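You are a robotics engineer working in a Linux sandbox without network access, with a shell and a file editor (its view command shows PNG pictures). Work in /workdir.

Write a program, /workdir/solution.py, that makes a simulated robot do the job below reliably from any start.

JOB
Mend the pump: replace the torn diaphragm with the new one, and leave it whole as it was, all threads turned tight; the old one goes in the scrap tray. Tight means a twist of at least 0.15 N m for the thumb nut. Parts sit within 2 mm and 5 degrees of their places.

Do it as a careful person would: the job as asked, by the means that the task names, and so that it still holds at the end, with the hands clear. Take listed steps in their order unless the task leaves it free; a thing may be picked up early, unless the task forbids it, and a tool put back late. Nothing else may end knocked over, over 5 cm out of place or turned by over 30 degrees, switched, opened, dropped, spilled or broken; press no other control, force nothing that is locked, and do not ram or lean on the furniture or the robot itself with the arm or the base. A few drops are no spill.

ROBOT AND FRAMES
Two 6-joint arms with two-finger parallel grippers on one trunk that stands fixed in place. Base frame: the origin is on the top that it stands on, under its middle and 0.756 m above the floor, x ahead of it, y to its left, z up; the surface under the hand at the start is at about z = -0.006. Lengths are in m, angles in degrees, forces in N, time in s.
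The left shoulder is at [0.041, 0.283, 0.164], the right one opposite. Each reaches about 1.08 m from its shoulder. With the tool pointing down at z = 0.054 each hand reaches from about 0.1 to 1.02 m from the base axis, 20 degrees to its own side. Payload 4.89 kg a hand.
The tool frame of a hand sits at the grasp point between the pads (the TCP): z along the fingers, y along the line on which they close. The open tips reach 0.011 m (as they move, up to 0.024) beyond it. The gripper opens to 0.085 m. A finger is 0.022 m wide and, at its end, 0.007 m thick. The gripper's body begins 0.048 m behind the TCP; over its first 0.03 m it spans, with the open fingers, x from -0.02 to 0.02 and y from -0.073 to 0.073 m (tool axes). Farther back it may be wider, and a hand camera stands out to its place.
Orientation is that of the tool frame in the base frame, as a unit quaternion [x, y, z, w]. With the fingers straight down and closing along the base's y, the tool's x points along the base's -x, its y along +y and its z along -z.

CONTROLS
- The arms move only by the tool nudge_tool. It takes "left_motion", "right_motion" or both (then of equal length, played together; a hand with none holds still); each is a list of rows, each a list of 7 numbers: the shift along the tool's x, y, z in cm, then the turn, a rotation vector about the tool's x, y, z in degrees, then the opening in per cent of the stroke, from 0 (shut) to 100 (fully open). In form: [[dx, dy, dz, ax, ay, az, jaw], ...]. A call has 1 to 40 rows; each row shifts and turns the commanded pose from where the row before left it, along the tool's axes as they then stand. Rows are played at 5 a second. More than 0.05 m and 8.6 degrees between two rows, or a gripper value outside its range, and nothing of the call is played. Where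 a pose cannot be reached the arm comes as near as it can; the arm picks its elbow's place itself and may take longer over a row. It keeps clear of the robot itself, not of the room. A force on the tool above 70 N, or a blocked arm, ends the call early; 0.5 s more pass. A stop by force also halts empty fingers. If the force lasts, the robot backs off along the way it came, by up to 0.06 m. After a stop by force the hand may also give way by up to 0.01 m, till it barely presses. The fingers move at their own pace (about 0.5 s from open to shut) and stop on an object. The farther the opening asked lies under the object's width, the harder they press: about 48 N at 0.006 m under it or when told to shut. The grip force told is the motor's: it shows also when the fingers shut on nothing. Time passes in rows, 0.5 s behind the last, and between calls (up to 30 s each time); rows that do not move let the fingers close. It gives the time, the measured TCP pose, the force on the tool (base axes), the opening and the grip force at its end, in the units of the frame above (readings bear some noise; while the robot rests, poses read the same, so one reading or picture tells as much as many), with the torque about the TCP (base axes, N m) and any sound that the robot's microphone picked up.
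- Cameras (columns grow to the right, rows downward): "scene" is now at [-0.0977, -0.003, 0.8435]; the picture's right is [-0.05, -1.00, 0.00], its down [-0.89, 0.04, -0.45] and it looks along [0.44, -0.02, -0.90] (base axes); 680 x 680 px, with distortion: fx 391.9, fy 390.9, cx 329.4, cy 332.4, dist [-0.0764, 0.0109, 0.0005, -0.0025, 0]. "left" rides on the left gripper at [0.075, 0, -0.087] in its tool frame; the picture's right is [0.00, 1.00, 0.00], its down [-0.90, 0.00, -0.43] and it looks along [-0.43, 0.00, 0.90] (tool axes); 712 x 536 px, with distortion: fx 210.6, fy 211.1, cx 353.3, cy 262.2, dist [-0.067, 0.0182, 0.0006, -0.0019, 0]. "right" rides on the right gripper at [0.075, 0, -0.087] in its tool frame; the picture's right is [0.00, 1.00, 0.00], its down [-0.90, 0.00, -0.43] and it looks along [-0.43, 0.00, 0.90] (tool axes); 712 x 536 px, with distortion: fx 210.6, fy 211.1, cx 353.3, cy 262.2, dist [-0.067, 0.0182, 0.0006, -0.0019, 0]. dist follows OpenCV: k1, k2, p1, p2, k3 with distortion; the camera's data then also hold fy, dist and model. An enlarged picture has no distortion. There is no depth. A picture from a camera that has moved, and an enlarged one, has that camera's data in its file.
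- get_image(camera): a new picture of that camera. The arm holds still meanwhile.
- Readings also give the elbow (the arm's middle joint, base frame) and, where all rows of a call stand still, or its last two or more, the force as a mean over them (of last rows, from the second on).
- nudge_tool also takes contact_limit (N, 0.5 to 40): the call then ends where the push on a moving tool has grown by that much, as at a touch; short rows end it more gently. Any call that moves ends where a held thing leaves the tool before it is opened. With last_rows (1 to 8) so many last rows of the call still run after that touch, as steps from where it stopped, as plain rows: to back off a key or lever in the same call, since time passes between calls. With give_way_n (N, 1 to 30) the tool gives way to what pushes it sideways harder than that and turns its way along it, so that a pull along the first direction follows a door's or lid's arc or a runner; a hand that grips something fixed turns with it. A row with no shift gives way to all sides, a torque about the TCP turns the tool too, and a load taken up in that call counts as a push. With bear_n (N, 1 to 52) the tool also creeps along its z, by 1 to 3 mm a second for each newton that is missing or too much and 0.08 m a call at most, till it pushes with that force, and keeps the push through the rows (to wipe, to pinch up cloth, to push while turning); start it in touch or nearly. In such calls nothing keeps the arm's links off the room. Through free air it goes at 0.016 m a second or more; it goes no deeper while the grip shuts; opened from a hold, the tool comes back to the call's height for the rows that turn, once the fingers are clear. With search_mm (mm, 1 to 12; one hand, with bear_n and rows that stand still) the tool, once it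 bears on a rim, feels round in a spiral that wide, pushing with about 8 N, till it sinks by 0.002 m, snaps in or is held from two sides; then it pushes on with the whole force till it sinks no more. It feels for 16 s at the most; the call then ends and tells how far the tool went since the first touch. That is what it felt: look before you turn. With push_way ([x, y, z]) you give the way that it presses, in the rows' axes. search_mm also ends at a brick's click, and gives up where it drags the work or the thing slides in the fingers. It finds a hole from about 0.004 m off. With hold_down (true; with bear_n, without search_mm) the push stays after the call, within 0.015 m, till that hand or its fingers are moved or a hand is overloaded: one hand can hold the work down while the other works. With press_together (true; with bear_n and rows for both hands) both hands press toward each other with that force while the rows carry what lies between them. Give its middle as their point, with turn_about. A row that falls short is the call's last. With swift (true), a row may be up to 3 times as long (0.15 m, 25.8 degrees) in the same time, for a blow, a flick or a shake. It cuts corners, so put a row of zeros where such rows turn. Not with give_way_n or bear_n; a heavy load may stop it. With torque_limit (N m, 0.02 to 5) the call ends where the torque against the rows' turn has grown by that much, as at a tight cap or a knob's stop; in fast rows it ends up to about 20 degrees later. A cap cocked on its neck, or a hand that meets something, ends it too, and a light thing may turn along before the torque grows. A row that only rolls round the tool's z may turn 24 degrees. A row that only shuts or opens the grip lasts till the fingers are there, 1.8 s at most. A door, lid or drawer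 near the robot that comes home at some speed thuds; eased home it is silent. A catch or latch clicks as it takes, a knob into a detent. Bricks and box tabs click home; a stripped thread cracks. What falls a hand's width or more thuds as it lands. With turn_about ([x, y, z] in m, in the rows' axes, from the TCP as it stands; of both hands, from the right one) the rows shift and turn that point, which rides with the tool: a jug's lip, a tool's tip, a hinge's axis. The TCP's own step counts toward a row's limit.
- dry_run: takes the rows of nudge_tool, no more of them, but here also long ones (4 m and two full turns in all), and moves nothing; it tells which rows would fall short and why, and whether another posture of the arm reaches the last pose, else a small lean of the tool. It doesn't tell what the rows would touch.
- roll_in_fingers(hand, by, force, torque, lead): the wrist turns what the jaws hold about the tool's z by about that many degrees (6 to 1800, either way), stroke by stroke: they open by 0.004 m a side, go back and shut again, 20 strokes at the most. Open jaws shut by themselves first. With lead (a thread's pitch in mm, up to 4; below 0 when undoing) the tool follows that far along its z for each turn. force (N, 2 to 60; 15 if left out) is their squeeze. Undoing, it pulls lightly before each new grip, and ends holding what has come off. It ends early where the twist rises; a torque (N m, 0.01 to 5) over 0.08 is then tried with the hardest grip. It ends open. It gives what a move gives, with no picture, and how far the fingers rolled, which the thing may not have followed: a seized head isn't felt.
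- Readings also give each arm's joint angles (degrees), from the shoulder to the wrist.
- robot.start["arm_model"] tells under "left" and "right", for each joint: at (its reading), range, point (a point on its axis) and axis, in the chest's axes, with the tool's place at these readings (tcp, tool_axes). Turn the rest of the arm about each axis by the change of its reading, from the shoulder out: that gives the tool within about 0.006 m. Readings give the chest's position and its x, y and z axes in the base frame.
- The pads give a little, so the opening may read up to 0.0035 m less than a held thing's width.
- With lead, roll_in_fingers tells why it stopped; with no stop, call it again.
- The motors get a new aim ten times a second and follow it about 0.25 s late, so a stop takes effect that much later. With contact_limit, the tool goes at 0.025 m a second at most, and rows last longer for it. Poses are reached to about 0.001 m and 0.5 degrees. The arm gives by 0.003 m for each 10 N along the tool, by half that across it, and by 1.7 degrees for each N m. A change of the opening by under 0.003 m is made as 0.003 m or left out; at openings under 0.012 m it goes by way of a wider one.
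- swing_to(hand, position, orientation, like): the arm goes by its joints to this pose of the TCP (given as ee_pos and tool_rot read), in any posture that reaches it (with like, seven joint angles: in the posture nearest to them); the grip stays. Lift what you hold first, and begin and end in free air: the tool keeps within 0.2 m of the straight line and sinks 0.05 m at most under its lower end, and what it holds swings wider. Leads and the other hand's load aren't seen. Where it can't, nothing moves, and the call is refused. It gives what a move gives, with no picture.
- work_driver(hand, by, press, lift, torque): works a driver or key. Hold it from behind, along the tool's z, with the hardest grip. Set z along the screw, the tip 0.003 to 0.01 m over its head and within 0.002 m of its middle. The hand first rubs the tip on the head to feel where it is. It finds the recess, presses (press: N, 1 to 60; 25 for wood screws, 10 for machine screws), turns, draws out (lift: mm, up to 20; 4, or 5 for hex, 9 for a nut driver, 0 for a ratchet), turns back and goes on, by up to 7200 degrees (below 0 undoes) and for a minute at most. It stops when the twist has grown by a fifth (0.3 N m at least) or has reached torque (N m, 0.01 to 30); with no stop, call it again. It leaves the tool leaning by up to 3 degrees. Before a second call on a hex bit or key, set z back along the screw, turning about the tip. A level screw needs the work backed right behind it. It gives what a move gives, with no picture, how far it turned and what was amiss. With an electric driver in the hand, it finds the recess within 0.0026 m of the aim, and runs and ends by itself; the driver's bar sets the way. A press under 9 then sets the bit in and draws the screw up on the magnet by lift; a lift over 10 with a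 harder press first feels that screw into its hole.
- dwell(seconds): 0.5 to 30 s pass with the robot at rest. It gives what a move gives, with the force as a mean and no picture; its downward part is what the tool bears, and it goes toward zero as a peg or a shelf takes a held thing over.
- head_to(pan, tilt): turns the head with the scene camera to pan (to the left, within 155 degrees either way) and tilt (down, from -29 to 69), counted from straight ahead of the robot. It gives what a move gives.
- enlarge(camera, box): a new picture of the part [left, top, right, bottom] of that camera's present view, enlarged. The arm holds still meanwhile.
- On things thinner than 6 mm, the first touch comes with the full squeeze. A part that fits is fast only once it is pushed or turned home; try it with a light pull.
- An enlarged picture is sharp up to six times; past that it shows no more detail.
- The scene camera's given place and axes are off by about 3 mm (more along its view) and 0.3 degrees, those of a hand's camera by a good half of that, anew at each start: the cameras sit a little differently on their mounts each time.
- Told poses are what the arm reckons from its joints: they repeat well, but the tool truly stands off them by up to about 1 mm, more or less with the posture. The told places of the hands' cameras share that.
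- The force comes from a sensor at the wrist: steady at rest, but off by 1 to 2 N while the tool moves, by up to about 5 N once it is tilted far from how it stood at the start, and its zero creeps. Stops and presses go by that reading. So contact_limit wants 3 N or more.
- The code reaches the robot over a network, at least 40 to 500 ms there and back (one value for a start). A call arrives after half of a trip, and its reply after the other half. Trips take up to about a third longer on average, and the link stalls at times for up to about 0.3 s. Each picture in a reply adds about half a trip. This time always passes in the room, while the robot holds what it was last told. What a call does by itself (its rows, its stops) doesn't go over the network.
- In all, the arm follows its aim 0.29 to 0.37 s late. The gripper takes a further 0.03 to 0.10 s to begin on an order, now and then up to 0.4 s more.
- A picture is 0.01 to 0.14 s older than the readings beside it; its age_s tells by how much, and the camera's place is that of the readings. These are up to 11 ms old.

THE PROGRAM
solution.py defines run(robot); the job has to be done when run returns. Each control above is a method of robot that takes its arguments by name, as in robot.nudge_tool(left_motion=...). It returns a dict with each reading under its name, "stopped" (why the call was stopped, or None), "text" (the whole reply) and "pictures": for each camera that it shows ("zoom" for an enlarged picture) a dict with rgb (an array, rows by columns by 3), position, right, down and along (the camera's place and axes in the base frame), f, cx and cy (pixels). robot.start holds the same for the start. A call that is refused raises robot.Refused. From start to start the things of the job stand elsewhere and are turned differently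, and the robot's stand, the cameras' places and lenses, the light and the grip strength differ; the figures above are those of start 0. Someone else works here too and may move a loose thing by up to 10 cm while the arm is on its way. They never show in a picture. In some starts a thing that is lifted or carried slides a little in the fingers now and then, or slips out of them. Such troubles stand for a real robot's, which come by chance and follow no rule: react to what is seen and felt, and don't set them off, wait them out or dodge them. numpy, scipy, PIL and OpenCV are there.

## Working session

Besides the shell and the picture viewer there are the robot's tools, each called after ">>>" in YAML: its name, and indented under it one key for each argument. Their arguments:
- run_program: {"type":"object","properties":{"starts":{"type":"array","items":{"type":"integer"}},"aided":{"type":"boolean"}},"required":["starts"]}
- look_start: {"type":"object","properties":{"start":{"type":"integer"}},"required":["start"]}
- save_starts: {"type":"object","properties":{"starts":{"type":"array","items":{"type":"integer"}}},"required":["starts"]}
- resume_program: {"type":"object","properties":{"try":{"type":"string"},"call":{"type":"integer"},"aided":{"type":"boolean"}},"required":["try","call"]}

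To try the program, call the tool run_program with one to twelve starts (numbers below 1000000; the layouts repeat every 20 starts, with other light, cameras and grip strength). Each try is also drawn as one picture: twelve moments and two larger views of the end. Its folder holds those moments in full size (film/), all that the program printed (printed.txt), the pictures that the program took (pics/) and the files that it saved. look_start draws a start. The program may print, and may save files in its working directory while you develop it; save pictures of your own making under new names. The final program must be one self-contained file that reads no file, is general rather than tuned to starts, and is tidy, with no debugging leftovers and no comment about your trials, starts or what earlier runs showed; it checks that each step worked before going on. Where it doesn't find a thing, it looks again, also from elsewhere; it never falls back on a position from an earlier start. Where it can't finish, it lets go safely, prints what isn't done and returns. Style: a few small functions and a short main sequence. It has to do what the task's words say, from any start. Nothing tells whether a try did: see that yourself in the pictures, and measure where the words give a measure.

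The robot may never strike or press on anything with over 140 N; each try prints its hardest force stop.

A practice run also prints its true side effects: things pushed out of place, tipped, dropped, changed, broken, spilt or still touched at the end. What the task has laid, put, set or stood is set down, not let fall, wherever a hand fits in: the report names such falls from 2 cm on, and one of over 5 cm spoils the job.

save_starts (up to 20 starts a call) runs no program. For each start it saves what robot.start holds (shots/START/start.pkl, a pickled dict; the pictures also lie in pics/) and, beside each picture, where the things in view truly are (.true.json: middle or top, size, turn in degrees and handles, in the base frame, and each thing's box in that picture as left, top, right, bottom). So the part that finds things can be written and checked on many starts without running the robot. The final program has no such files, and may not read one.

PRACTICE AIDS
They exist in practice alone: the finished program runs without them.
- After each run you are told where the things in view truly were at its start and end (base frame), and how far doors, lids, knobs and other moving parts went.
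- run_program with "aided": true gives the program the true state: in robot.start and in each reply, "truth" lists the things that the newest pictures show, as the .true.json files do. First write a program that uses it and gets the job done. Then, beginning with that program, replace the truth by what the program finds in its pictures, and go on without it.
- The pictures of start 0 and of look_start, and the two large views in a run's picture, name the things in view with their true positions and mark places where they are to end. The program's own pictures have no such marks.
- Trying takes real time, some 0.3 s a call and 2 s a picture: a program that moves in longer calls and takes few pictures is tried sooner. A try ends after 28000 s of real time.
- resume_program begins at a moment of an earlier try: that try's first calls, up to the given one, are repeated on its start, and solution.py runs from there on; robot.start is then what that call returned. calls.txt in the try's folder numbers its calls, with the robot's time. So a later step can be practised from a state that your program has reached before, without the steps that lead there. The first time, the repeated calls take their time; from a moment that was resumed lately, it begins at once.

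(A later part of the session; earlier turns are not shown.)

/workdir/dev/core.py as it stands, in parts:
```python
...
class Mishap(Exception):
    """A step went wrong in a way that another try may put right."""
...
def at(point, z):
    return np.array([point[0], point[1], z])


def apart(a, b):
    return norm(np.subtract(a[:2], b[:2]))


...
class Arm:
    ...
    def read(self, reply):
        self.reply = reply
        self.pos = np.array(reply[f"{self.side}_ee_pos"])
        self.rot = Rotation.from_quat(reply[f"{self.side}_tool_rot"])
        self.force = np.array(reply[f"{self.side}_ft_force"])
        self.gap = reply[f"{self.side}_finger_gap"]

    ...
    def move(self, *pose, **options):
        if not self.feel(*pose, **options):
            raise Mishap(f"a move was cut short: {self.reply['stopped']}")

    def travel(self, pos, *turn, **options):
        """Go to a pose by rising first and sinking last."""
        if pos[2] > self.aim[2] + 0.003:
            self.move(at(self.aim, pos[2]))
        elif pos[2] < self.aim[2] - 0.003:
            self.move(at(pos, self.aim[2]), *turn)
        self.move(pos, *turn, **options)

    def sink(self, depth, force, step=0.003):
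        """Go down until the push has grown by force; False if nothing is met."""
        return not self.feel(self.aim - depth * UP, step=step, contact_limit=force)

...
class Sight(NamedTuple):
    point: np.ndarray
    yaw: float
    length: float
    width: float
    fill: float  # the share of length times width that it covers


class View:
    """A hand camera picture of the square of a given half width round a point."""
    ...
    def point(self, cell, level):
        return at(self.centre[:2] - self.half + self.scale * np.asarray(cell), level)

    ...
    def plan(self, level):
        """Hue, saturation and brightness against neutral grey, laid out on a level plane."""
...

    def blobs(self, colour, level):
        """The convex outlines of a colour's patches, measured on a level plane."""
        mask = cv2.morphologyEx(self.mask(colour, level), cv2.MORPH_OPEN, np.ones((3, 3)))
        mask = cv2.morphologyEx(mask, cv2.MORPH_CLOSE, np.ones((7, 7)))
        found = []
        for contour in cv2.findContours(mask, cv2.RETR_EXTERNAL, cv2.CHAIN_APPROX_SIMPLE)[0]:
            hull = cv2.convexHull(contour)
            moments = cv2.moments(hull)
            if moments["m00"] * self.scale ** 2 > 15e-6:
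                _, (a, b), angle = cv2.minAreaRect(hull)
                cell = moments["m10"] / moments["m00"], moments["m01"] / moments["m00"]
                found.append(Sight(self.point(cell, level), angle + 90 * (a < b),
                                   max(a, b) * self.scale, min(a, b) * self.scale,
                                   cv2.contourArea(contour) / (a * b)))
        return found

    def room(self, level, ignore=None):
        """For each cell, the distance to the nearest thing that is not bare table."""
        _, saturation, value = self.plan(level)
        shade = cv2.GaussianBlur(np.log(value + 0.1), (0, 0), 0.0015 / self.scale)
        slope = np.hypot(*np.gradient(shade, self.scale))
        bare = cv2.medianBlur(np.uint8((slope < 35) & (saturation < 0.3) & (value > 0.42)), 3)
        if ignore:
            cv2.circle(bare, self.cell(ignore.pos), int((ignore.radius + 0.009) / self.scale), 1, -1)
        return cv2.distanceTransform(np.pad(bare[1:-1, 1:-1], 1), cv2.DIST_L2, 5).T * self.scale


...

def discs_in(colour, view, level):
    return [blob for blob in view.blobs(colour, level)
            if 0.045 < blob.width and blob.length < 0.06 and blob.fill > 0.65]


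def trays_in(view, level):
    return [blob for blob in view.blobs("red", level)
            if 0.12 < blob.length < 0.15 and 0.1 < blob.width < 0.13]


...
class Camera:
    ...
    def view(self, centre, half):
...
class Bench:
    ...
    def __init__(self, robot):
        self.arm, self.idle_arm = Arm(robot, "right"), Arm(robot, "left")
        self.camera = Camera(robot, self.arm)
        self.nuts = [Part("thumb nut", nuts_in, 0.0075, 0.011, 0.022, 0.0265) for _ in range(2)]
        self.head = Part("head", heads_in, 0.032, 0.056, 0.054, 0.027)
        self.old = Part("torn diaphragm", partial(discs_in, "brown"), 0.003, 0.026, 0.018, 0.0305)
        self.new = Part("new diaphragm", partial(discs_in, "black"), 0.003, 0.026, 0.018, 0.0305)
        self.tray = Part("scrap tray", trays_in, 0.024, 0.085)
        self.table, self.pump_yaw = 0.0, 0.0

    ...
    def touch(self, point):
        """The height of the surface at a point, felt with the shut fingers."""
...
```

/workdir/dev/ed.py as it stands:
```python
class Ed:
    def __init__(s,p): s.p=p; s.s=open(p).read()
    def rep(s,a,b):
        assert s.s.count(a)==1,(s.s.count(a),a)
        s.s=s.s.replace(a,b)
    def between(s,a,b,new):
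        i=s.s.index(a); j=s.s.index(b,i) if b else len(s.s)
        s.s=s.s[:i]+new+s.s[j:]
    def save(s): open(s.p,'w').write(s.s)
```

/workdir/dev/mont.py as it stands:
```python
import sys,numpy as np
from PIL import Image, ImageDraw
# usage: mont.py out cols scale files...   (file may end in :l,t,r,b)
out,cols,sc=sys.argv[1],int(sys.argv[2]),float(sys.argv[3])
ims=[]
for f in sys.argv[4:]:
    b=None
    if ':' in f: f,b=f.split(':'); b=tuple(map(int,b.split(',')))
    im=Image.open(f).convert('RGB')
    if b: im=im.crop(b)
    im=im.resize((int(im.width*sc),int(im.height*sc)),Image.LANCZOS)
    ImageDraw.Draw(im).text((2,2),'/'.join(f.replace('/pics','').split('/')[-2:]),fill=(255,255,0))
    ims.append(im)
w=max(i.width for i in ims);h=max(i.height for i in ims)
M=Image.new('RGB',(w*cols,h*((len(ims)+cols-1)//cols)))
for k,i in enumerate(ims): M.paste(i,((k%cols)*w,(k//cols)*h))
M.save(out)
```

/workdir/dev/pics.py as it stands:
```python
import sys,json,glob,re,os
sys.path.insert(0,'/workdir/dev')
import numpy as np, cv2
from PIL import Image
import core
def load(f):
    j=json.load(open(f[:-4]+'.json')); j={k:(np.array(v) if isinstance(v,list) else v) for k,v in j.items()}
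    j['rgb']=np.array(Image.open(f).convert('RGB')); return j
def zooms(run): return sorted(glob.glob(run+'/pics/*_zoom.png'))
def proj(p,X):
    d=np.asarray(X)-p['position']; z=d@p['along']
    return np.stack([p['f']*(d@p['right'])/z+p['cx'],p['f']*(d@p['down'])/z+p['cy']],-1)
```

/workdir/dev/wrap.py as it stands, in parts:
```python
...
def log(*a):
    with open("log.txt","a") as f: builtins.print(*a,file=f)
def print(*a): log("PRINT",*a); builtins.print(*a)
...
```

>>> run_program:
  starts: [101,102,104,106,108,113,114,117,118,119]
  aided: true

```text
start 101: the program ran to its end; ended at 928 s after 364 calls; force stops 2, the hardest at 173 N; side effects: none; picture: runs/013_start101/film.png
truly, at the start (base frame, m): new diaphragm middle [0.222, 0.043, 0.001], turned -175.0 degrees; valve plate middle [0.251, -0.108, 0.091], turned -94.0 degrees; head cover middle [0.26, -0.108, 0.112], turned -94.0 degrees; thumb nut middle [0.254, -0.07, 0.128], turned -94.0 degrees; thumb nut middle [0.248, -0.145, 0.128], turned -94.0 degrees; scrap top [0.322, -0.368, -0.004], turned -119.0 degrees; leaflet middle [0.446, 0.216, 0.125], turned -88.0 degrees
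truly, at the end (base frame, m): new diaphragm middle [0.25, -0.107, 0.084], turned -118.0 degrees; valve plate middle [0.251, -0.107, 0.091], turned -94.0 degrees; head cover middle [0.26, -0.109, 0.112], turned -94.0 degrees; thumb nut middle [0.303, -0.163, -0.002], turned -163.0 degrees; thumb nut middle [0.496, -0.223, -0.002], turned -81.0 degrees; torn diaphragm middle [0.323, -0.368, 0.005], turned -90.0 degrees; scrap top [0.322, -0.368, -0.004], turned -119.0 degrees; scrap tray middle [0.322, -0.368, 0.004], turned -119.0 degrees
Trying again: the thumb nut is not in the fingers.
Trying again: the thumb nut is not in the fingers.
Trying again: the thumb nut is not in the fingers.
Trying again: the head is not in the fingers.
Trying again: the thumb nut is not in the fingers.
Trying again: a move was cut short: stopped in row 3 (right hand): the force on the tool changed by as much as was asked; the commanded pose now lies on the row's line, as far along as the tool got.
Trying again: the thumb nut could only be taken aslant.
Trying again: the thumb nut is not in the fingers.
Trying again: a move was cut short: stopped in row 9 (right hand): the force on the tool passed its limit at 173 N (the readings are from after the stop); the commanded pose is now the measured one.
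Trying again: a move was cut short: stopped in row 8 (right hand): the force on the tool passed its limit at 110 N (the readings are from after the stop); the commanded pose is now the measured one.
Stopped: 6 tries failed. Not done: fit and tighten the second nut; fit and tighten the first nut.

start 102: the program ran to its end; ended at 690 s after 229 calls; force stops 0; side effects: dp torn was dropped, not set down; picture: runs/013_start102/film.png
truly, at the start (base frame, m): new diaphragm middle [0.359, 0.085, 0.0], turned 107.0 degrees; valve plate middle [0.256, -0.019, 0.091], turned -88.0 degrees; head cover middle [0.266, -0.019, 0.112], turned -88.0 degrees; thumb nut middle [0.255, 0.019, 0.128], turned -88.0 degrees; thumb nut middle [0.257, -0.057, 0.128], turned -88.0 degrees; scrap top [0.301, -0.202, -0.004], turned -63.0 degrees; leaflet middle [0.573, 0.278, 0.124], turned -79.0 degrees; scrap tray middle [0.301, -0.202, 0.004], turned -63.0 degrees
truly, at the end (base frame, m): new diaphragm middle [0.337, 0.05, 0.0], turned -9.0 degrees; valve plate middle [0.562, -0.238, 0.003], turned -88.0 degrees; head cover middle [0.572, -0.238, 0.024], turned -88.0 degrees; thumb nut middle [0.172, -0.119, -0.002], turned -91.0 degrees; thumb nut middle [0.456, -0.134, -0.002], turned -88.0 degrees; torn diaphragm middle [0.302, -0.202, 0.004], turned -32.0 degrees; scrap top [0.301, -0.202, -0.004], turned -63.0 degrees; scrap tray middle [0.301, -0.202, 0.004], turned -63.0 degrees
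Trying again: the torn diaphragm is not in the fingers.
Trying again: the torn diaphragm is not in the fingers.
Trying again: the new diaphragm is not in the fingers.
Stopped: the new diaphragm was not found. Not done: fit the new diaphragm; put the head back; fit and tighten the second nut; fit and tighten the first nut.

start 104: the program ran to its end; ended at 726 s after 222 calls; force stops 0; side effects: dp torn was dropped, not set down; picture: runs/013_start104/film.png
truly, at the start (base frame, m): new diaphragm middle [0.368, 0.155, 0.004], turned 153.0 degrees; valve plate middle [0.223, 0.03, 0.095], turned -96.0 degrees; head cover middle [0.233, 0.029, 0.116], turned -96.0 degrees; thumb nut middle [0.227, 0.068, 0.132], turned -96.0 degrees; thumb nut middle [0.219, -0.008, 0.132], turned -96.0 degrees; scrap top [0.323, -0.151, 0.0], turned -58.0 degrees; leaflet middle [0.579, 0.188, 0.128], turned -101.0 degrees
truly, at the end (base frame, m): new diaphragm middle [0.368, 0.155, 0.004], turned 153.0 degrees; valve plate middle [0.498, -0.235, 0.007], turned -96.0 degrees; head cover middle [0.507, -0.236, 0.028], turned -96.0 degrees; thumb nut middle [0.182, -0.1, 0.002], turned -84.0 degrees; thumb nut middle [0.497, -0.116, 0.002], turned -68.0 degrees; torn diaphragm middle [0.41, -0.193, 0.007], turned 137.0 degrees; scrap top [0.323, -0.151, 0.0], turned -58.0 degrees; scrap tray middle [0.323, -0.151, 0.008], turned -58.0 degrees
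Trying again: the thumb nut is not in the fingers.
Trying again: the thumb nut is not in the fingers.
Trying again: the torn diaphragm is not in the fingers.
Stopped: the torn diaphragm was not found. Not done: scrap the torn diaphragm; fit the new diaphragm; put the head back; fit and tighten the second nut; fit and tighten the first nut.

start 106: the program ran to its end; ended at 533 s after 126 calls; force stops 0; side effects: none; picture: runs/013_start106/film.png
truly, at the start (base frame, m): new diaphragm middle [0.278, 0.201, 0.001], turned -82.0 degrees; valve plate middle [0.224, 0.016, 0.091], turned -97.0 degrees; head cover middle [0.234, 0.015, 0.112], turned -97.0 degrees; thumb nut middle [0.229, 0.054, 0.129], turned -97.0 degrees; thumb nut middle [0.22, -0.022, 0.129], turned -97.0 degrees; scrap top [0.35, -0.218, -0.004], turned -130.0 degrees; leaflet middle [0.501, 0.322, 0.125], turned -82.0 degrees; scrap tray middle [0.35, -0.218, 0.005], turned -130.0 degrees
truly, at the end (base frame, m): new diaphragm middle [0.278, 0.201, 0.001], turned -82.0 degrees; valve plate middle [0.543, -0.234, 0.003], turned -97.0 degrees; head cover middle [0.552, -0.235, 0.024], turned -97.0 degrees; thumb nut middle [0.485, -0.098, -0.001], turned -97.0 degrees; thumb nut middle [0.229, -0.13, -0.001], turned -98.0 degrees; torn diaphragm middle [0.224, 0.016, 0.084], turned -97.0 degrees; scrap top [0.35, -0.218, -0.004], turned -130.0 degrees; scrap tray middle [0.35, -0.218, 0.005], turned -130.0 degrees
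Trying again: the head is not in the fingers.
Stopped: there is no room for the head. Not done: lift the head off; scrap the torn diaphragm; fit the new diaphragm; put the head back; fit and tighten the second nut; fit and tighten the first nut.

start 108: the program ran to its end; ended at 867 s after 306 calls; force stops 0; side effects: dp torn was dropped, not set down; picture: runs/013_start108/film.png
truly, at the start (base frame, m): new diaphragm middle [0.272, 0.167, 0.005], turned 108.0 degrees; valve plate middle [0.182, 0.069, 0.095], turned -88.0 degrees; head cover middle [0.191, 0.07, 0.116], turned -88.0 degrees; thumb nut middle [0.181, 0.107, 0.133], turned -88.0 degrees; thumb nut middle [0.183, 0.031, 0.133], turned -88.0 degrees; scrap top [0.375, -0.153, 0.0], turned -77.0 degrees; leaflet middle [0.47, 0.365, 0.129], turned -75.0 degrees; scrap tray middle [0.375, -0.153, 0.009], turned -77.0 degrees
truly, at the end (base frame, m): new diaphragm middle [0.272, 0.167, 0.005], turned 108.0 degrees; valve plate middle [0.517, -0.046, 0.007], turned -88.0 degrees; head cover middle [0.526, -0.045, 0.028], turned -88.0 degrees; thumb nut middle [0.277, -0.046, 0.003], turned -55.0 degrees; thumb nut middle [0.217, -0.091, 0.003], turned -42.0 degrees; torn diaphragm middle [0.382, -0.073, 0.008], turned 114.0 degrees; scrap top [0.375, -0.154, 0.0], turned -78.0 degrees; scrap tray middle [0.375, -0.154, 0.009], turned -78.0 degrees
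Trying again: the thumb nut is not in the fingers.
Trying again: the thumb nut is not in the fingers.
Trying again: the thumb nut is not in the fingers.
Trying again: the thumb nut is not in the fingers.
Trying again: the torn diaphragm is not in the fingers.
Trying again: a move was cut short: stopped in row 6 (right hand): the force on the tool changed by as much as was asked; the commanded pose now lies on the row's line, as far along as the tool got.
Trying again: a move was cut short: stopped in row 6 (right hand): the force on the tool changed by as much as was asked; the commanded pose now lies on the row's line, as far along as the tool got.
Trying again: a move was cut short: stopped in row 6 (right hand): the force on the tool changed by as much as was asked; the commanded pose now lies on the row's line, as far along as the tool got.
Trying again: a move was cut short: stopped in row 6 (right hand): the force on the tool changed by as much as was asked; the commanded pose now lies on the row's line, as far along as the tool got.
Trying again: a move was cut short: stopped in row 6 (right hand): the force on the tool changed by as much as was asked; the commanded pose now lies on the row's line, as far along as the tool got.
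Stopped: 6 tries failed. Not done: scrap the torn diaphragm; fit the new diaphragm; put the head back; fit and tighten the second nut; fit and tighten the first nut.

start 113: the program ran to its end; ended at 706 s after 269 calls; force stops 0; side effects: none; picture: runs/013_start113/film.png
truly, at the start (base frame, m): new diaphragm middle [0.293, 0.207, 0.006], turned -70.0 degrees; valve plate middle [0.269, -0.027, 0.096], turned -95.0 degrees; head cover middle [0.279, -0.028, 0.117], turned -95.0 degrees; thumb nut middle [0.272, 0.011, 0.134], turned -95.0 degrees; thumb nut middle [0.266, -0.065, 0.134], turned -95.0 degrees; scrap top [0.396, -0.213, 0.001], turned -111.0 degrees; leaflet middle [0.585, 0.165, 0.13], turned -107.0 degrees; scrap tray middle [0.396, -0.213, 0.01], turned -111.0 degrees
truly, at the end (base frame, m): new diaphragm middle [0.277, 0.063, 0.006], turned -3.0 degrees; valve plate middle [0.559, -0.278, 0.008], turned -94.0 degrees; head cover middle [0.568, -0.278, 0.029], turned -94.0 degrees; thumb nut middle [0.574, -0.157, 0.004], turned -94.0 degrees; thumb nut middle [0.244, -0.157, 0.004], turned -92.0 degrees; torn diaphragm middle [0.397, -0.214, 0.01], turned -77.0 degrees; scrap top [0.397, -0.215, 0.001], turned -111.0 degrees; scrap tray middle [0.397, -0.215, 0.01], turned -111.0 degrees
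Trying again: the torn diaphragm is not in the fingers.
Trying again: the torn diaphragm is not in the fingers.
Trying again: the torn diaphragm is not in the fingers.
Trying again: the new diaphragm is not in the fingers.
Trying again: the new diaphragm is not in the fingers.
Stopped: the new diaphragm was not found. Not done: fit the new diaphragm; put the head back; fit and tighten the second nut; fit and tighten the first nut.

start 114: the program ran to its end; ended at 676 s after 213 calls; force stops 0; side effects: none; picture: runs/013_start114/film.png
truly, at the start (base frame, m): new diaphragm middle [0.159, -0.105, 0.009], turned 59.0 degrees; valve plate middle [0.18, 0.024, 0.099], turned -89.0 degrees; head cover middle [0.189, 0.024, 0.12], turned -89.0 degrees; thumb nut middle [0.179, 0.062, 0.136], turned -89.0 degrees; thumb nut middle [0.181, -0.014, 0.136], turned -89.0 degrees; scrap top [0.322, -0.126, 0.004], turned -56.0 degrees; leaflet middle [0.502, 0.339, 0.132], turned -102.0 degrees
truly, at the end (base frame, m): new diaphragm middle [0.159, -0.105, 0.009], turned 59.0 degrees; valve plate middle [0.18, 0.024, 0.099], turned -89.0 degrees; head cover middle [0.189, 0.024, 0.12], turned -89.0 degrees; thumb nut middle [0.514, -0.152, 0.006], turned -137.0 degrees; thumb nut middle [0.453, -0.241, 0.006], turned -51.0 degrees; scrap top [0.322, -0.126, 0.004], turned -56.0 degrees; scrap tray middle [0.322, -0.126, 0.012], turned -56.0 degrees
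Trying again: the thumb nut is not in the fingers.
Trying again: the thumb nut is not in the fingers.
Trying again: the thumb nut is not in the fingers.
Trying again: the thumb nut is not in the fingers.
Trying again: the thumb nut is not in the fingers.
Trying again: the thumb nut is not in the fingers.
Stopped: there is no room for the head. Not done: lift the head off; scrap the torn diaphragm; fit the new diaphragm; put the head back; fit and tighten the second nut; fit and tighten the first nut.

start 117: the program ran to its end; ended at 1095 s after 283 calls; force stops 0; side effects: none; picture: runs/013_start117/film.png
truly, at the start (base frame, m): new diaphragm middle [0.126, 0.258, 0.008], turned 110.0 degrees; valve plate middle [0.233, 0.034, 0.098], turned -87.0 degrees; head cover middle [0.242, 0.035, 0.119], turned -87.0 degrees; thumb nut middle [0.231, 0.072, 0.136], turned -87.0 degrees; thumb nut middle [0.235, -0.004, 0.136], turned -87.0 degrees; scrap top [0.188, -0.18, 0.003], turned -103.0 degrees; leaflet middle [0.428, 0.366, 0.132], turned -79.0 degrees
truly, at the end (base frame, m): valve plate middle [0.233, 0.035, 0.098], turned -88.0 degrees; head cover middle [0.243, 0.035, 0.119], turned -88.0 degrees; thumb nut middle [0.231, 0.072, 0.136], turned -4.0 degrees; thumb nut middle [0.235, -0.004, 0.136], turned -9.0 degrees; torn diaphragm middle [0.188, -0.18, 0.012], turned -90.0 degrees; scrap top [0.188, -0.18, 0.003], turned -103.0 degrees; scrap tray middle [0.188, -0.18, 0.012], turned -103.0 degrees
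Trying again: the thumb nut is not in the fingers.
The pump is mended and both nuts are tight.

start 118: the program ran to its end; ended at 751 s after 282 calls; force stops 0; side effects: dp torn was dropped, not set down; picture: runs/013_start118/film.png
truly, at the start (base frame, m): new diaphragm middle [0.245, 0.252, 0.003], turned 48.0 degrees; valve plate middle [0.181, 0.033, 0.093], turned -90.0 degrees; head cover middle [0.19, 0.033, 0.114], turned -90.0 degrees; thumb nut middle [0.181, 0.071, 0.131], turned -90.0 degrees; thumb nut middle [0.18, -0.005, 0.131], turned -90.0 degrees; scrap top [0.315, -0.118, -0.002], turned -119.0 degrees; leaflet middle [0.467, 0.318, 0.127], turned -79.0 degrees; scrap tray middle [0.315, -0.118, 0.007], turned -119.0 degrees
truly, at the end (base frame, m): new diaphragm middle [0.245, 0.252, 0.003], turned 48.0 degrees; valve plate middle [0.485, -0.203, 0.005], turned -91.0 degrees; head cover middle [0.495, -0.203, 0.026], turned -91.0 degrees; thumb nut middle [0.095, -0.065, 0.001], turned -17.0 degrees; thumb nut middle [0.155, -0.112, 0.001], turned -91.0 degrees; torn diaphragm middle [0.377, -0.096, 0.015], turned 83.0 degrees; scrap top [0.315, -0.119, -0.002], turned -119.0 degrees; scrap tray middle [0.315, -0.119, 0.007], turned -119.0 degrees
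Trying again: the thumb nut is not in the fingers.
Trying again: the thumb nut could only be taken aslant.
Trying again: the thumb nut is not in the fingers.
Trying again: the thumb nut is not in the fingers.
Trying again: the torn diaphragm is not in the fingers.
Trying again: the torn diaphragm is not in the fingers.
Trying again: the torn diaphragm is not in the fingers.
Trying again: the torn diaphragm is not in the fingers.
Trying again: the torn diaphragm is not in the fingers.
Trying again: the torn diaphragm is not in the fingers.
Stopped: 6 tries failed. Not done: scrap the torn diaphragm; fit the new diaphragm; put the head back; fit and tighten the second nut; fit and tighten the first nut.

start 119: the program ran to its end; ended at 1156 s after 365 calls; force stops 0; side effects: none; picture: runs/013_start119/film.png
truly, at the start (base frame, m): new diaphragm middle [0.262, 0.229, 0.002], turned -177.0 degrees; valve plate middle [0.254, 0.042, 0.092], turned -91.0 degrees; head cover middle [0.263, 0.042, 0.113], turned -91.0 degrees; thumb nut middle [0.254, 0.08, 0.13], turned -91.0 degrees; thumb nut middle [0.253, 0.004, 0.13], turned -91.0 degrees; scrap top [0.313, -0.114, -0.003], turned -80.0 degrees; leaflet middle [0.566, 0.375, 0.126], turned -100.0 degrees
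truly, at the end (base frame, m): new diaphragm middle [0.253, 0.042, 0.085], turned -147.0 degrees; valve plate middle [0.253, 0.043, 0.092], turned -91.0 degrees; head cover middle [0.263, 0.043, 0.113], turned -91.0 degrees; thumb nut middle [0.254, 0.08, 0.129], turned 28.0 degrees; thumb nut middle [0.253, 0.004, 0.129], turned 164.0 degrees; torn diaphragm middle [0.312, -0.115, 0.006], turned -90.0 degrees; scrap top [0.313, -0.114, -0.003], turned -80.0 degrees; scrap tray middle [0.313, -0.114, 0.006], turned -80.0 degrees
Trying again: the thumb nut is not in the fingers.
Trying again: the thumb nut stood on its rim.
Trying again: the thumb nut is not in the fingers.
Trying again: the thumb nut is not in the fingers.
Trying again: the thumb nut is not in the fingers.
Trying again: the thumb nut is not in the fingers.
Trying again: the thumb nut is not where it was expected.
The pump is mended and both nuts are tight.
```

```bash
cd /workdir; n=$(grep -n "173 N" runs/013_start101/log.txt | head -1 | cut -d: -f1); sed -n "$((n-62)),$((n+22))p" runs/013_start101/log.txt | grep -v -E "enlarge|locate>look" | cut -c1-215
```

```text
EST find thumb nut [ 405.5 -236.9  -10.4] err None None [90.  20.4 19.8 82.6]
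303 dry_run fit_nut>pick>best_grasp>reaches every row is in reach
304 825.0 fit_nut>pick>travel [ 405.7 -236.6  311.2] [119.7   0.    0. ] F [-0.8  1.  -0.6] Tz 0.0 gap 38.0   
305 827.7 fit_nut>pick>travel [ 405.7 -236.8   65.9] [119.7   0.    0. ] F [-0.2  1.   0.1] Tz 0.02 gap 38.0   
307 829.2 fit_nut>pick [ 406.5 -238.4   38.3] [119.7  -0.    0.2] F [ 0.   0.7 -0.6] Tz 0.0 gap 38.0   
308 831.5 fit_nut>pick [ 406.6 -238.1   18.2] [119.7   0.    0. ] F [-1.1  0.5 -0.7] Tz 0.02 gap 38.0   
309 833.8 fit_nut>pick>grip>jaws [ 406.6 -238.    18.2] [120.2   0.    0. ] F [-0.4  1.1 -0.4] Tz -0.01 gap 22.1 in [-1.2  0.  26.2] 180  
EST pick thumb nut [ 406.4 -238.    -8.4] err [ 0.4 -1.  -0.4] (180, -41.0) [108.4  25.8  22.4  77.5]
310 836.0 fit_nut>start_thread>carry>travel [ 406.3 -238.   172.9] [120.2   0.1  -0.1] F [-1.1  0.8 -1.1] Tz -0.02 gap 22.1 in [-1.1 -0.2 26.9] 180  
DROP thumb nut from [ 281.3 -100.7  173.4] [('thumb nut', [0.333, -0.158, -0.002], -18.0, 180), ('thumb nut', [0.496, -0.223, -0.002], -81.0, 0)]
311 839.9 fit_nut>start_thread>carry>travel [ 281.3 -100.7  173.4] [177.3   0.1   0.1] F [-0.6  0.7 -0.6] Tz 0.0 gap 13.3 in [ 54.   54.4 181.6] 180  {'heard': 'thud'}
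PRINT Trying again: the thumb nut is not in the fingers.
312 841.6 clear_hand [ 281.4 -100.9  310.9] [177.3   0.2  -0. ] F [-0.3  0.2 -0.6] Tz 0.01 gap 13.3   
EST find thumb nut [ 332.4 -157.4   -7.2] err [-0.6  0.6  0.8] (180, -18.0) [180.   23.2  22.1  76.8]
321 dry_run fit_nut>pick>best_grasp>reaches every row is in reach
322 858.7 fit_nut>pick>travel [ 332.7 -168.   311.7] [-89.9  35.3  -0.1] F [-2.2  0.4 -1.5] Tz -0.21 gap 38.5   
323 861.2 fit_nut>pick>travel [ 333.2 -167.9   72.7] [-89.9  35.2   0.2] F [-2.1  0.1 -0.2] Tz -0.21 gap 38.5   
325 862.7 fit_nut>pick [ 334.  -169.3   56.9] [-89.8  35.2   0.6] F [-1.6 -4.8  4. ] Tz -0.27 gap 38.7   
326 864.0 fit_nut>pick [ 332.9 -169.8   54.1] [-90.3  34.9   0.4] F [-3.2 -5.  -2.5] Tz -0.29 gap 38.5  stopped in row 3 CONTACT 
PRINT Trying again: a move was cut short: stopped in row 3 (right hand): the force on the tool changed by as much as was asked; the commanded pose now lies on the row's line, as far along as the tool got.
327 866.2 clear_hand [ 333.7 -168.6  312.9] [-89.9  35.   -0.2] F [-1.9  0.  -0.7] Tz -0.2 gap 38.5   
EST find thumb nut [ 332.6 -157.4   -7.1] err [-0.4  0.6  0.9] (180, -18.0) [90.  22.1 22.1 77.6]
332 dry_run fit_nut>pick>best_grasp>reaches every row is in reach
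333 882.0 fit_nut>pick>travel [ 332.8 -167.5  312.7] [-89.8  34.8  -0. ] F [-1.8  0.9 -1.2] Tz -0.18 gap 38.5   
334 884.5 fit_nut>pick>travel [ 332.1 -167.7   73.6] [-89.7  34.8   0. ] F [-2.2  0.6 -1. ] Tz -0.2 gap 38.5   
336 886.0 fit_nut>pick [ 332.9 -169.6   42.5] [-90.   34.9   0.2] F [-1.6 -7.   1.8] Tz -0.34 gap 39.3   
337 888.0 fit_nut>pick [ 332.2 -168.    21.2] [-90.1  35.1  -0.2] F [-2.9  0.7 -1.3] Tz -0.25 gap 38.5   
338 890.1 fit_nut>pick>grip>jaws [ 332.3 -168.2   21.4] [-90.1  35.1  -0.2] F [-5.6 -3.8  5.7] Tz -0.23 gap 22.1 in [-8.5 -0.2 29.9] 180  
EST pick thumb nut [ 332.4 -157.5   -8.4] err [ 0.4  0.5 -0.4] (180, -18.0) [90.  22.7 22.7 75.2]
PRINT Trying again: the thumb nut could only be taken aslant.
DROP thumb nut from [ 331.8 -167.9  311.5] [('thumb nut', [0.303, -0.163, -0.002], -163.0, 0), ('thumb nut', [0.496, -0.223, -0.002], -81.0, 0)]
339 894.8 clear_hand>free_spot>look>travel [ 331.8 -167.9  311.5] [-89.9  35.1  -0.1] F [-2.2  0.6 -0.8] Tz -0.22 gap 13.3 in [-179.5  -28.2  264.4] 0  {'heard': 'thud'}
PRINT Trying again: the thumb nut is not in the fingers.
340 895.8 clear_hand [ 331.8 -167.9  311.5] [-89.9  35.1  -0.1] F [-2.2  0.7 -0.9] Tz -0.21 gap 13.3   
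EST find thumb nut [ 302.6 -161.3   -8.7] err [-0.4  1.7 -0.7] (0, -163.0) [45.  24.  24.  78.1]
349 dry_run fit_nut>pick>best_grasp>reaches right hand would fall short: row 2 (row 2: the arm would mee
350 dry_run fit_nut>pick>best_grasp>reaches every row is in reach
351 911.5 fit_nut>pick>travel [ 303.1 -167.5  312.1] [ 90.2 -19.9  -0.2] F [-1.6  1.1 -0.9] Tz -0.1 gap 38.5   
352 913.9 fit_nut>pick>travel [ 306.6 -169.5   91.1] [ 90.6 -19.8  -0. ] F [ 0.7 -2.5 -2.6] Tz -0.02 gap 41.1  stopped in row 9 (right hand): the force on the tool passed its limit at 173 N (the readings are from af
PRINT Trying again: a move was cut short: stopped in row 9 (right hand): the force on the tool passed its limit at 173 N (the readings are from after the stop); the commanded pose is now the measured one.
353 916.0 clear_hand [ 305.8 -170.9  312.4] [ 90.4 -20.   -0.1] F [-0.9  0.6 -1.1] Tz -0.07 gap 38.0   {'stops so far': '1, the hardest at 173 N'}
EST find thumb nut [ 302.7 -160.8  -10.8] err [-0.3  2.2 -2.8] (0, -163.0) [90.  23.8 23.8 79.2]
358 dry_run fit_nut>pick>best_grasp>reaches right hand would fall short: row 2 (row 2: the arm would mee
359 dry_run fit_nut>pick>best_grasp>reaches every row is in reach
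360 922.4 fit_nut>pick>travel [ 303.3 -167.5  312.7] [ 89.7 -19.9   0. ] F [-1.8  1.2 -1.3] Tz -0.12 gap 38.0   {'stops so far': '1, the hardest at 173 N'}
361 924.7 fit_nut>pick>travel [ 304.1 -167.9   98.8] [ 90.  -20.1   0.4] F [-1.1 -2.6  3.9] Tz -0.03 gap 41.1  stopped in row 8 (right hand): the force on the tool passed its limit at 110 N (the readings are from af
PRINT Trying again: a move was cut short: stopped in row 8 (right hand): the force on the tool passed its limit at 110 N (the readings are from after the stop); the commanded pose is now the measured one.
PRINT Stopped: 6 tries failed. Not done: fit and tighten the second nut; fit and tighten the first nut.
362 926.8 clear_hand [ 303.6 -167.5  310.8] [ 89.6 -19.8  -0. ] F [-1.6  0.7 -1.5] Tz -0.12 gap 38.5   {'stops so far': '2, the hardest at 173 N'}
363 927.9 clear_hand [ 303.8 -167.4  310.6] [ 89.6 -19.9   0.1] F [-1.5  0.7 -1.6] Tz -0.12 gap 38.5   {'stops so far': '2, the hardest at 173 N'}
END new diaphragm [0.25, -0.107, 0.084] -118.0 0
END valve plate [0.251, -0.107, 0.091] -94.0 0
END head cover [0.26, -0.109, 0.112] -94.0 0
END thumb nut [0.303, -0.163, -0.002] -163.0 0
END thumb nut [0.496, -0.223, -0.002] -81.0 0
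END scrap tray [0.322, -0.368, 0.004] -119.0 0
```

```bash
cd /workdir && for s in 101 102 104 106 108 113 114 117 118 119; do echo == $s; grep -E "^DROP" runs/013_start$s/log.txt | sed -e "s/'thumb nut', //g" -e "s/'[a-z]* diaphragm', //g" | cut -c6-230; done
```

```text
== 101
thumb nut from [ 424.2 -224.6  173.5] [([0.254, -0.07, 0.128], -94.0, 0), ([0.378, -0.203, -0.002], -46.0, 0)]
thumb nut from [ 375.  -202.5  172.8] [([0.382, -0.238, -0.002], -49.0, 0), ([0.496, -0.223, -0.002], -81.0, 0)]
thumb nut from [ 315.5 -223.7  173.3] [([0.284, -0.226, -0.002], -67.0, 180), ([0.496, -0.223, -0.002], -81.0, 0)]
thumb nut from [ 281.3 -100.7  173.4] [([0.333, -0.158, -0.002], -18.0, 180), ([0.496, -0.223, -0.002], -81.0, 0)]
thumb nut from [ 331.8 -167.9  311.5] [([0.303, -0.163, -0.002], -163.0, 0), ([0.496, -0.223, -0.002], -81.0, 0)]
== 102
torn diaphragm from [256.  -18.5 277.5] [([0.256, -0.019, 0.083], -89.0, 0)]
torn diaphragm from [ 301.3 -201.5  312.1] [([0.301, -0.202, 0.004], -92.0, 0)]
new diaphragm from [302.2  28.9 177.1] [([0.337, 0.05, 0.0], -9.0, 180)]
== 104
thumb nut from [142.  -93.9 177. ] [([0.227, 0.068, 0.132], -96.0, 0), ([0.16, -0.075, 0.002], -63.0, 0)]
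thumb nut from [137.4 -99.3 176.7] [([0.1, -0.072, 0.002], -78.0, 0), ([0.497, -0.116, 0.002], -68.0, 0)]
torn diaphragm from [322.5 -75.  316.1] [([0.41, -0.193, 0.007], 137.0, 144)]
== 106
head from [ 544.6 -233.5   60.6] [('valve plate', [0.543, -0.234, 0.003], -97.0, 0), ('head cover', [0.552, -0.235, 0.024], -97.0, 0)]
== 108
thumb nut from [186.3 -82.8 177.9] [([0.181, 0.107, 0.133], -88.0, 0), ([0.186, -0.055, 0.003], -45.0, 0)]
thumb nut from [ 97.2 -91.1  62.5] [([0.181, 0.107, 0.133], -88.0, 0), ([0.098, -0.09, 0.003], -44.0, 0)]
thumb nut from [116.  -79.6 177.9] [([0.129, -0.038, 0.003], -61.0, 0), ([0.217, -0.091, 0.003], -42.0, 0)]
thumb nut from [128.3 -37.4 178.4] [([0.129, -0.038, 0.003], -56.0, 0), ([0.217, -0.091, 0.003], -42.0, 0)]
torn diaphragm from [374.6 -77.7 316.2] [([0.382, -0.074, 0.008], 107.0, 144)]
== 113
torn diaphragm from [269.7 -26.4 318.4] [([0.27, -0.028, 0.089], -77.0, 0)]
torn diaphragm from [ 396.3 -137.3  317.1] [([0.359, -0.103, 0.006], -81.0, 0)]
torn diaphragm from [ 358.9 -102.4  317.7] [([0.359, -0.102, 0.006], -77.0, 0)]
new diaphragm from [268.9 -27.  182.9] [([0.279, 0.069, 0.006], -74.0, 0)]
new diaphragm from [272.6  14.3 183.1] [([0.277, 0.063, 0.006], -3.0, 0)]
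== 114
thumb nut from [484.5 -76.1 182.1] [([0.179, 0.062, 0.136], -89.0, 0), ([0.462, -0.05, 0.006], -48.0, 180)]
thumb nut from [ 513.9 -167.5  182.1] [([0.179, 0.062, 0.136], -89.0, 0), ([0.487, -0.116, 0.006], -50.0, 180)]
thumb nut from [467.2 -69.1 181.9] [([0.409, -0.042, 0.006], -60.0, 0), ([0.453, -0.241, 0.006], -51.0, 180)]
thumb nut from [473.6 -81.6 181.8] [([0.444, -0.064, 0.006], -76.0, 0), ([0.453, -0.241, 0.006], -51.0, 180)]
thumb nut from [443.7 -65.5 182.1] [([0.444, -0.066, 0.006], -77.0, 0), ([0.453, -0.241, 0.006], -51.0, 180)]
thumb nut from [443.3 -65.9 181.4] [([0.445, -0.066, 0.006], -79.0, 0), ([0.453, -0.241, 0.006], -51.0, 180)]
== 117
thumb nut from [463.3 -65.7 180. ] [([0.406, -0.03, 0.006], -56.0, 0), ([0.359, -0.111, 0.006], -86.0, 0)]
== 118
thumb nut from [105.2 -51.3 175.5] [([0.125, -0.021, 0.001], -50.0, 0), ([0.155, -0.112, 0.001], -91.0, 0)]
thumb nut from [ 95.4 -68.4 176.4] [([0.094, -0.068, 0.001], 13.0, 0), ([0.155, -0.112, 0.001], -91.0, 0)]
thumb nut from [499.9 -66.3 175.3] []
torn diaphragm from [315.  -43.5 314. ] [([0.374, -0.096, 0.015], 83.0, 180)]
== 119
thumb nut from [470.  -53.9 174.9] [([0.254, 0.08, 0.13], -91.0, 0), ([0.412, -0.026, 0.004], 12.0, 90)]
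thumb nut from [408.2 -10.1 174.5] [([0.254, 0.08, 0.13], -91.0, 0), ([0.407, -0.009, 0.0], 79.0, 180)]
thumb nut from [ 485.  -103.3   59.7] []
thumb nut from [408.7 -10.6 174.5] []
thumb nut from [203.9 -51.4 174.6] []
```

```bash
cd /workdir && cat >> dev/pics.py <<'EOF'
def shots(run,key):
    L=open(run+'/log.txt').read()
    lines=[l for l in L.split('\n') if ' enlarge ' in l]
    return [f for l,f in zip(lines,zooms(run)) if re.search(key,l)]
def table_of(run):
    m=re.search(r'EST calib.*\[([^\]]*)\]\n',open(run+'/log.txt').read()); return float(m.group(1).split()[2])/1000-0.1375
EOF
python - <<'EOF'
import sys; sys.path.insert(0,'/workdir/dev')
from pics import *
rows=[]
for s in (114,106,108):
    run='runs/013_start%d'%s; f=shots(run,'free_spot')[-1]; p=load(f); t=table_of(run)
    v=core.View(p,np.zeros(6),core.at(p['position']-[0,0.075,0],t),0.3)
    h,sa,va=v.plan(t); rgb=cv2.cvtColor(cv2.merge([h,sa,va]),cv2.COLOR_HSV2RGB)
    room=v.room(t).T
    a=np.uint8(np.clip(rgb*110,0,255)); b=cv2.applyColorMap(np.uint8(np.clip(room/0.12,0,1)*255),cv2.COLORMAP_VIRIDIS)[...,::-1].copy(); b[room==0]=(255,0,0)
    rows.append(np.vstack([a,b]))
Image.fromarray(np.hstack(rows)).resize((1350,900)).save('/tmp/m.png')
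fs=shots('runs/013_start113','locate')[-18:-16]+shots('runs/013_start113','pick>view')[-3:]+shots('runs/013_start108','pick>view')[-1:]+shots('runs/013_start118','pick>view')[-1:]+shots('runs/013_start102','locate')[-18:-17]
os.system('python dev/mont.py /tmp/m2.png 4 0.55 '+' '.join(fs))
EOF
```

```text
(no output)
```

View /tmp/m.png

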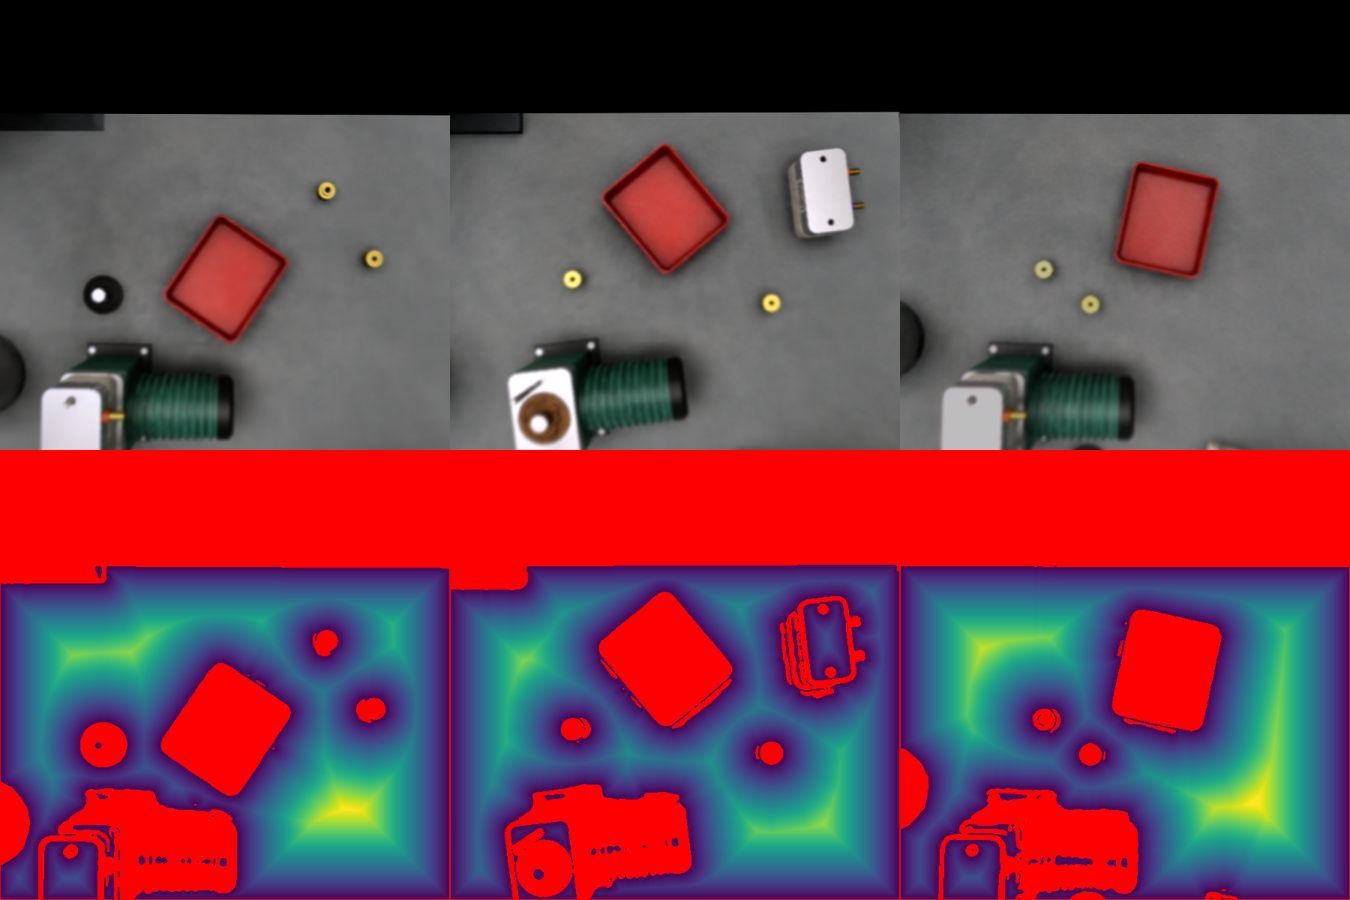

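View /tmp/m2.png

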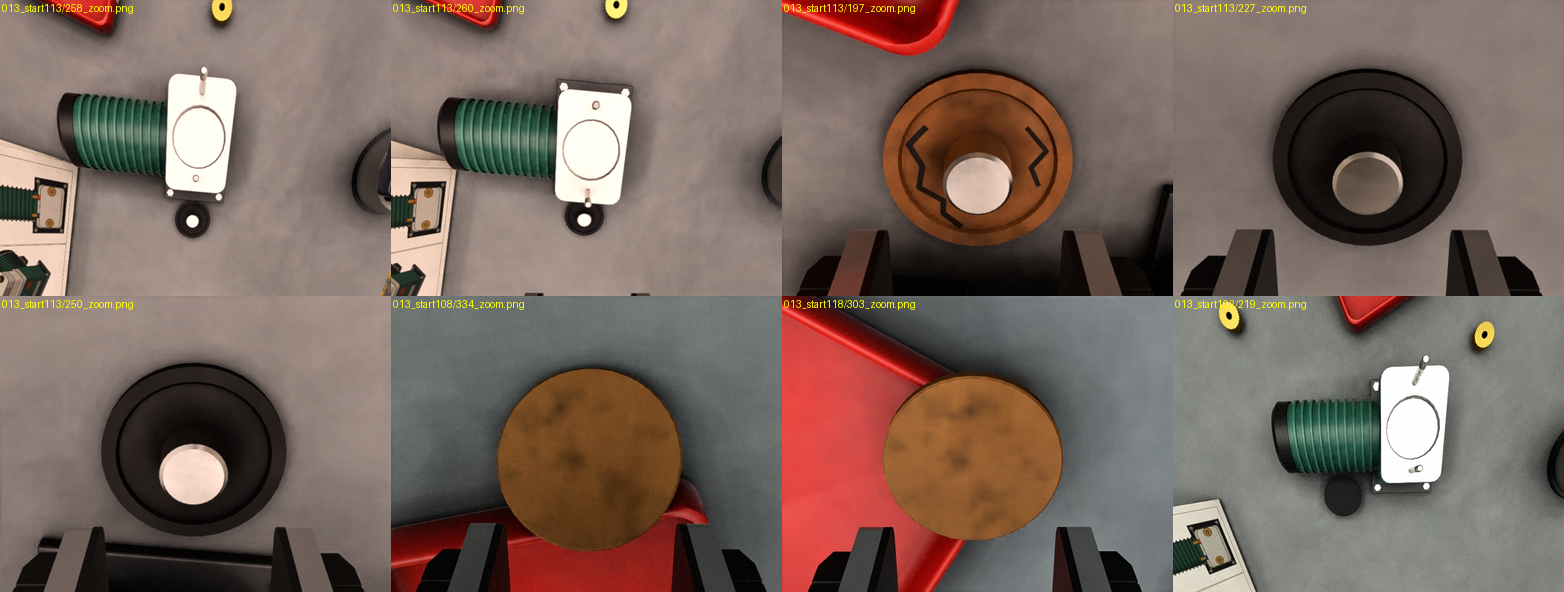

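```bash
cd /workdir && cp dev/core.py dev/core_v2.py && python - <<'EOF'
import sys; sys.path.insert(0,'dev')
from ed import Ed
e=Ed('dev/core.py')
e.between('''    def travel(self''','''    def sink(''','''    def travel(self, pos, *turn, rest=0):
        """Go to a pose by rising first and sinking last, slowly and ready to stop at a touch."""
        care = {}
        if pos[2] > self.aim[2] + 0.003:
            self.move(at(self.aim, pos[2]))
        elif pos[2] < self.aim[2] - 0.003:
            self.move(at(pos, self.aim[2]), *turn)
            care = {"step": 0.008, "contact_limit": 8}
        self.move(pos, *turn, rest=rest, **care)

''')
e.rep('''            raise Mishap(f"a move was cut short: {self.reply['stopped']}")''','''            raise Mishap("the hand met something on its way")''')
e.rep('''    fill: float  # the share of length times width that it covers
''','''    fill: float  # the share of it that has the colour
''')
e.between('''    def blobs(self''','''    def room(self''','''    def blobs(self, colour, level, pare=0.0):
        """A colour's patches on a level plane, with small holes filled and the rim pared off."""
        def outlines(image):
            return cv2.findContours(np.uint8(image), cv2.RETR_LIST, cv2.CHAIN_APPROX_SIMPLE)[0]

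        mask = cv2.morphologyEx(self.mask(colour, level), cv2.MORPH_OPEN, np.ones((3, 3)))
        solid = cv2.morphologyEx(mask, cv2.MORPH_CLOSE, np.ones((7, 7)))
        for outline in outlines(solid):
            if cv2.contourArea(outline) < (0.025 / self.scale) ** 2:
                cv2.fillPoly(solid, [outline], 1)
        depth = cv2.distanceTransform(solid, cv2.DIST_L2, cv2.DIST_MASK_PRECISE) * self.scale
        found = []
        for hull in map(cv2.convexHull, outlines(depth > pare)):
            moments = cv2.moments(hull)
            if moments["m00"] > (0.004 / self.scale) ** 2:
                _, (a, b), angle = cv2.minAreaRect(hull)
                cell = moments["m10"] / moments["m00"], moments["m01"] / moments["m00"]
                fill = cv2.mean(mask, cv2.fillPoly(np.zeros_like(mask), [hull], 1))[0]
                found.append(Sight(self.point(cell, level), angle + 90 * (a < b),
                                   max(a, b) * self.scale, min(a, b) * self.scale, fill))
        return found

''')
e.between('''def discs_in(''','''def trays_in(''','''def torn_diaphragms_in(view, level):
    return [blob for blob in view.blobs("brown", level)
            if 0.047 < blob.length < 0.06 and blob.width > 0.036 and blob.fill > 0.6]


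def new_diaphragms_in(view, level):
    """Black discs with the boss up; paring parts them from dark things that they touch."""
    return [blob for blob in view.blobs("black", level, pare=0.02)
            if blob.length < 0.02 and blob.width > 0.007 and blob.fill < 0.8]


''')
e.rep('partial(discs_in, "brown")','torn_diaphragms_in')
e.rep('partial(discs_in, "black")','new_diaphragms_in')
e.save()
EOF
cat > /tmp/t.py <<'EOF'
import sys; sys.path.insert(0,'/workdir/dev')
from pics import *
import core_v2 as old
np.set_printoptions(precision=2,suppress=True,linewidth=220)
for run in sorted(glob.glob('runs/013_*'))+['runs/012_start%d'%s for s in (105,110,112,115)]:
    t=table_of(run); D=[];only=[];S=[];B=[];C=[]
    for f in shots(run,'locate>|find>|pick>view'):
        p=load(f); close=p['position'][2]<0.3
        if close:
            d=p['along']+p['right']*(p['rgb'].shape[1]/2-p['cx'])/p['f']+p['down']*(p['rgb'].shape[0]/2-p['cy'])/p['f']; lv=t if p['position'][2]<0.21 else t+0.083
            v=core.View(p,np.zeros(6),p['position']+d*(lv-p['position'][2])/d[2],0.046)
        else: lv=t; v=core.View(p,np.zeros(6),core.at(p['position'],t),0.17)
        n=core.new_diaphragms_in(v,lv+0.003); v.__class__=old.View; o=old.discs_in('black',v,lv+0.003); v.__class__=core.View
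        for b in n:
            m=[core.apart(b.point,a.point) for a in o if core.apart(b.point,a.point)<0.01]
            if m: (C if close else D).append(m[0]*1000); S.append((b.length*1000,b.width*1000,b.fill))
            else: only.append("+%s(%d,%d)f%.2f"%(f[-12:-9],*b.point[:2]*1000,b.fill))
        only+=["-%s(%d,%d)@%d"%(f[-12:-9],*a.point[:2]*1000,core.apart(a.point,v.centre)*1000) for a in o if all(core.apart(a.point,b.point)>0.01 for b in n)]
        B+=[round(b.fill,2) for b in core.torn_diaphragms_in(v,lv+0.003)]
    print(run[5:],'maxd %.2f'%max(D),'close',np.array(C),np.min(S,0),np.max(S,0),*only[:9],'brown',sorted(set(B)))
EOF
time python /tmp/t.py
```

```text
013_start101 maxd 1.84 close [0.01] [10.2 10.2  0. ] [13.88 12.69  0.26] brown [0.81, 0.86, 0.87]
013_start102 maxd 0.12 close [0.03] [10.77 10.77  0.  ] [13.97 12.87  0.27] brown [0.79, 0.81, 0.84, 0.85, 0.86, 0.87]
013_start104 maxd 0.32 close [] [11.22 10.2   0.  ] [12.47 11.33  0.28] brown [0.8, 0.97, 0.98, 0.99]
013_start106 maxd 0.12 close [] [11.33 10.77  0.  ] [12.02 11.33  0.01] +105(281,198)f0.12 brown []
013_start108 maxd 0.11 close [] [10.77 10.42  0.  ] [11.63 11.33  0.22] +284(271,164)f0.38 brown [0.79, 0.98, 0.99]
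013_start113 maxd 0.96 close [0.01 0.02] [10.77 10.2   0.  ] [14.87 13.34  0.27] -242(279,69)@148 +267(276,58)f0.16 +269(276,58)f0.00 brown [0.8, 0.81, 0.84, 0.86, 0.87]
013_start114 maxd 0.07 close [] [11.33 10.77  0.  ] [12.82 11.9   0.18] brown []
013_start117 maxd 0.12 close [0.01] [10.2 10.2  0. ] [13.34 11.96  0.24] brown [0.79, 0.86]
013_start118 maxd 0.10 close [] [10.42 10.02  0.  ] [11.33 10.42  0.07] brown [0.79, 0.99, 1.0]
013_start119 maxd 0.10 close [0.01] [10.77 10.77  0.  ] [14.09 12.79  0.24] brown [0.8, 0.84, 0.85, 0.86, 0.87]
012_start105 maxd 0.14 close [0.02] [10.77 10.77  0.  ] [14.11 12.7   0.28] brown [0.79, 0.86]
012_start110 maxd 0.26 close [0.01] [10.77 10.77  0.  ] [13.8  12.57  0.3 ] brown [0.8, 0.85, 0.86]
012_start112 maxd 0.40 close [0.01] [10.2   9.62  0.  ] [12.58 11.49  0.24] +050(133,145)f0.15 brown [0.8, 0.85, 0.86]
012_start115 maxd 0.19 close [0.04] [10.77  9.63  0.  ] [13.65 12.42  0.27] brown [0.8, 0.85, 0.86]
real	1m2.776s
user	1m6.151s
sys	0m2.355s
```

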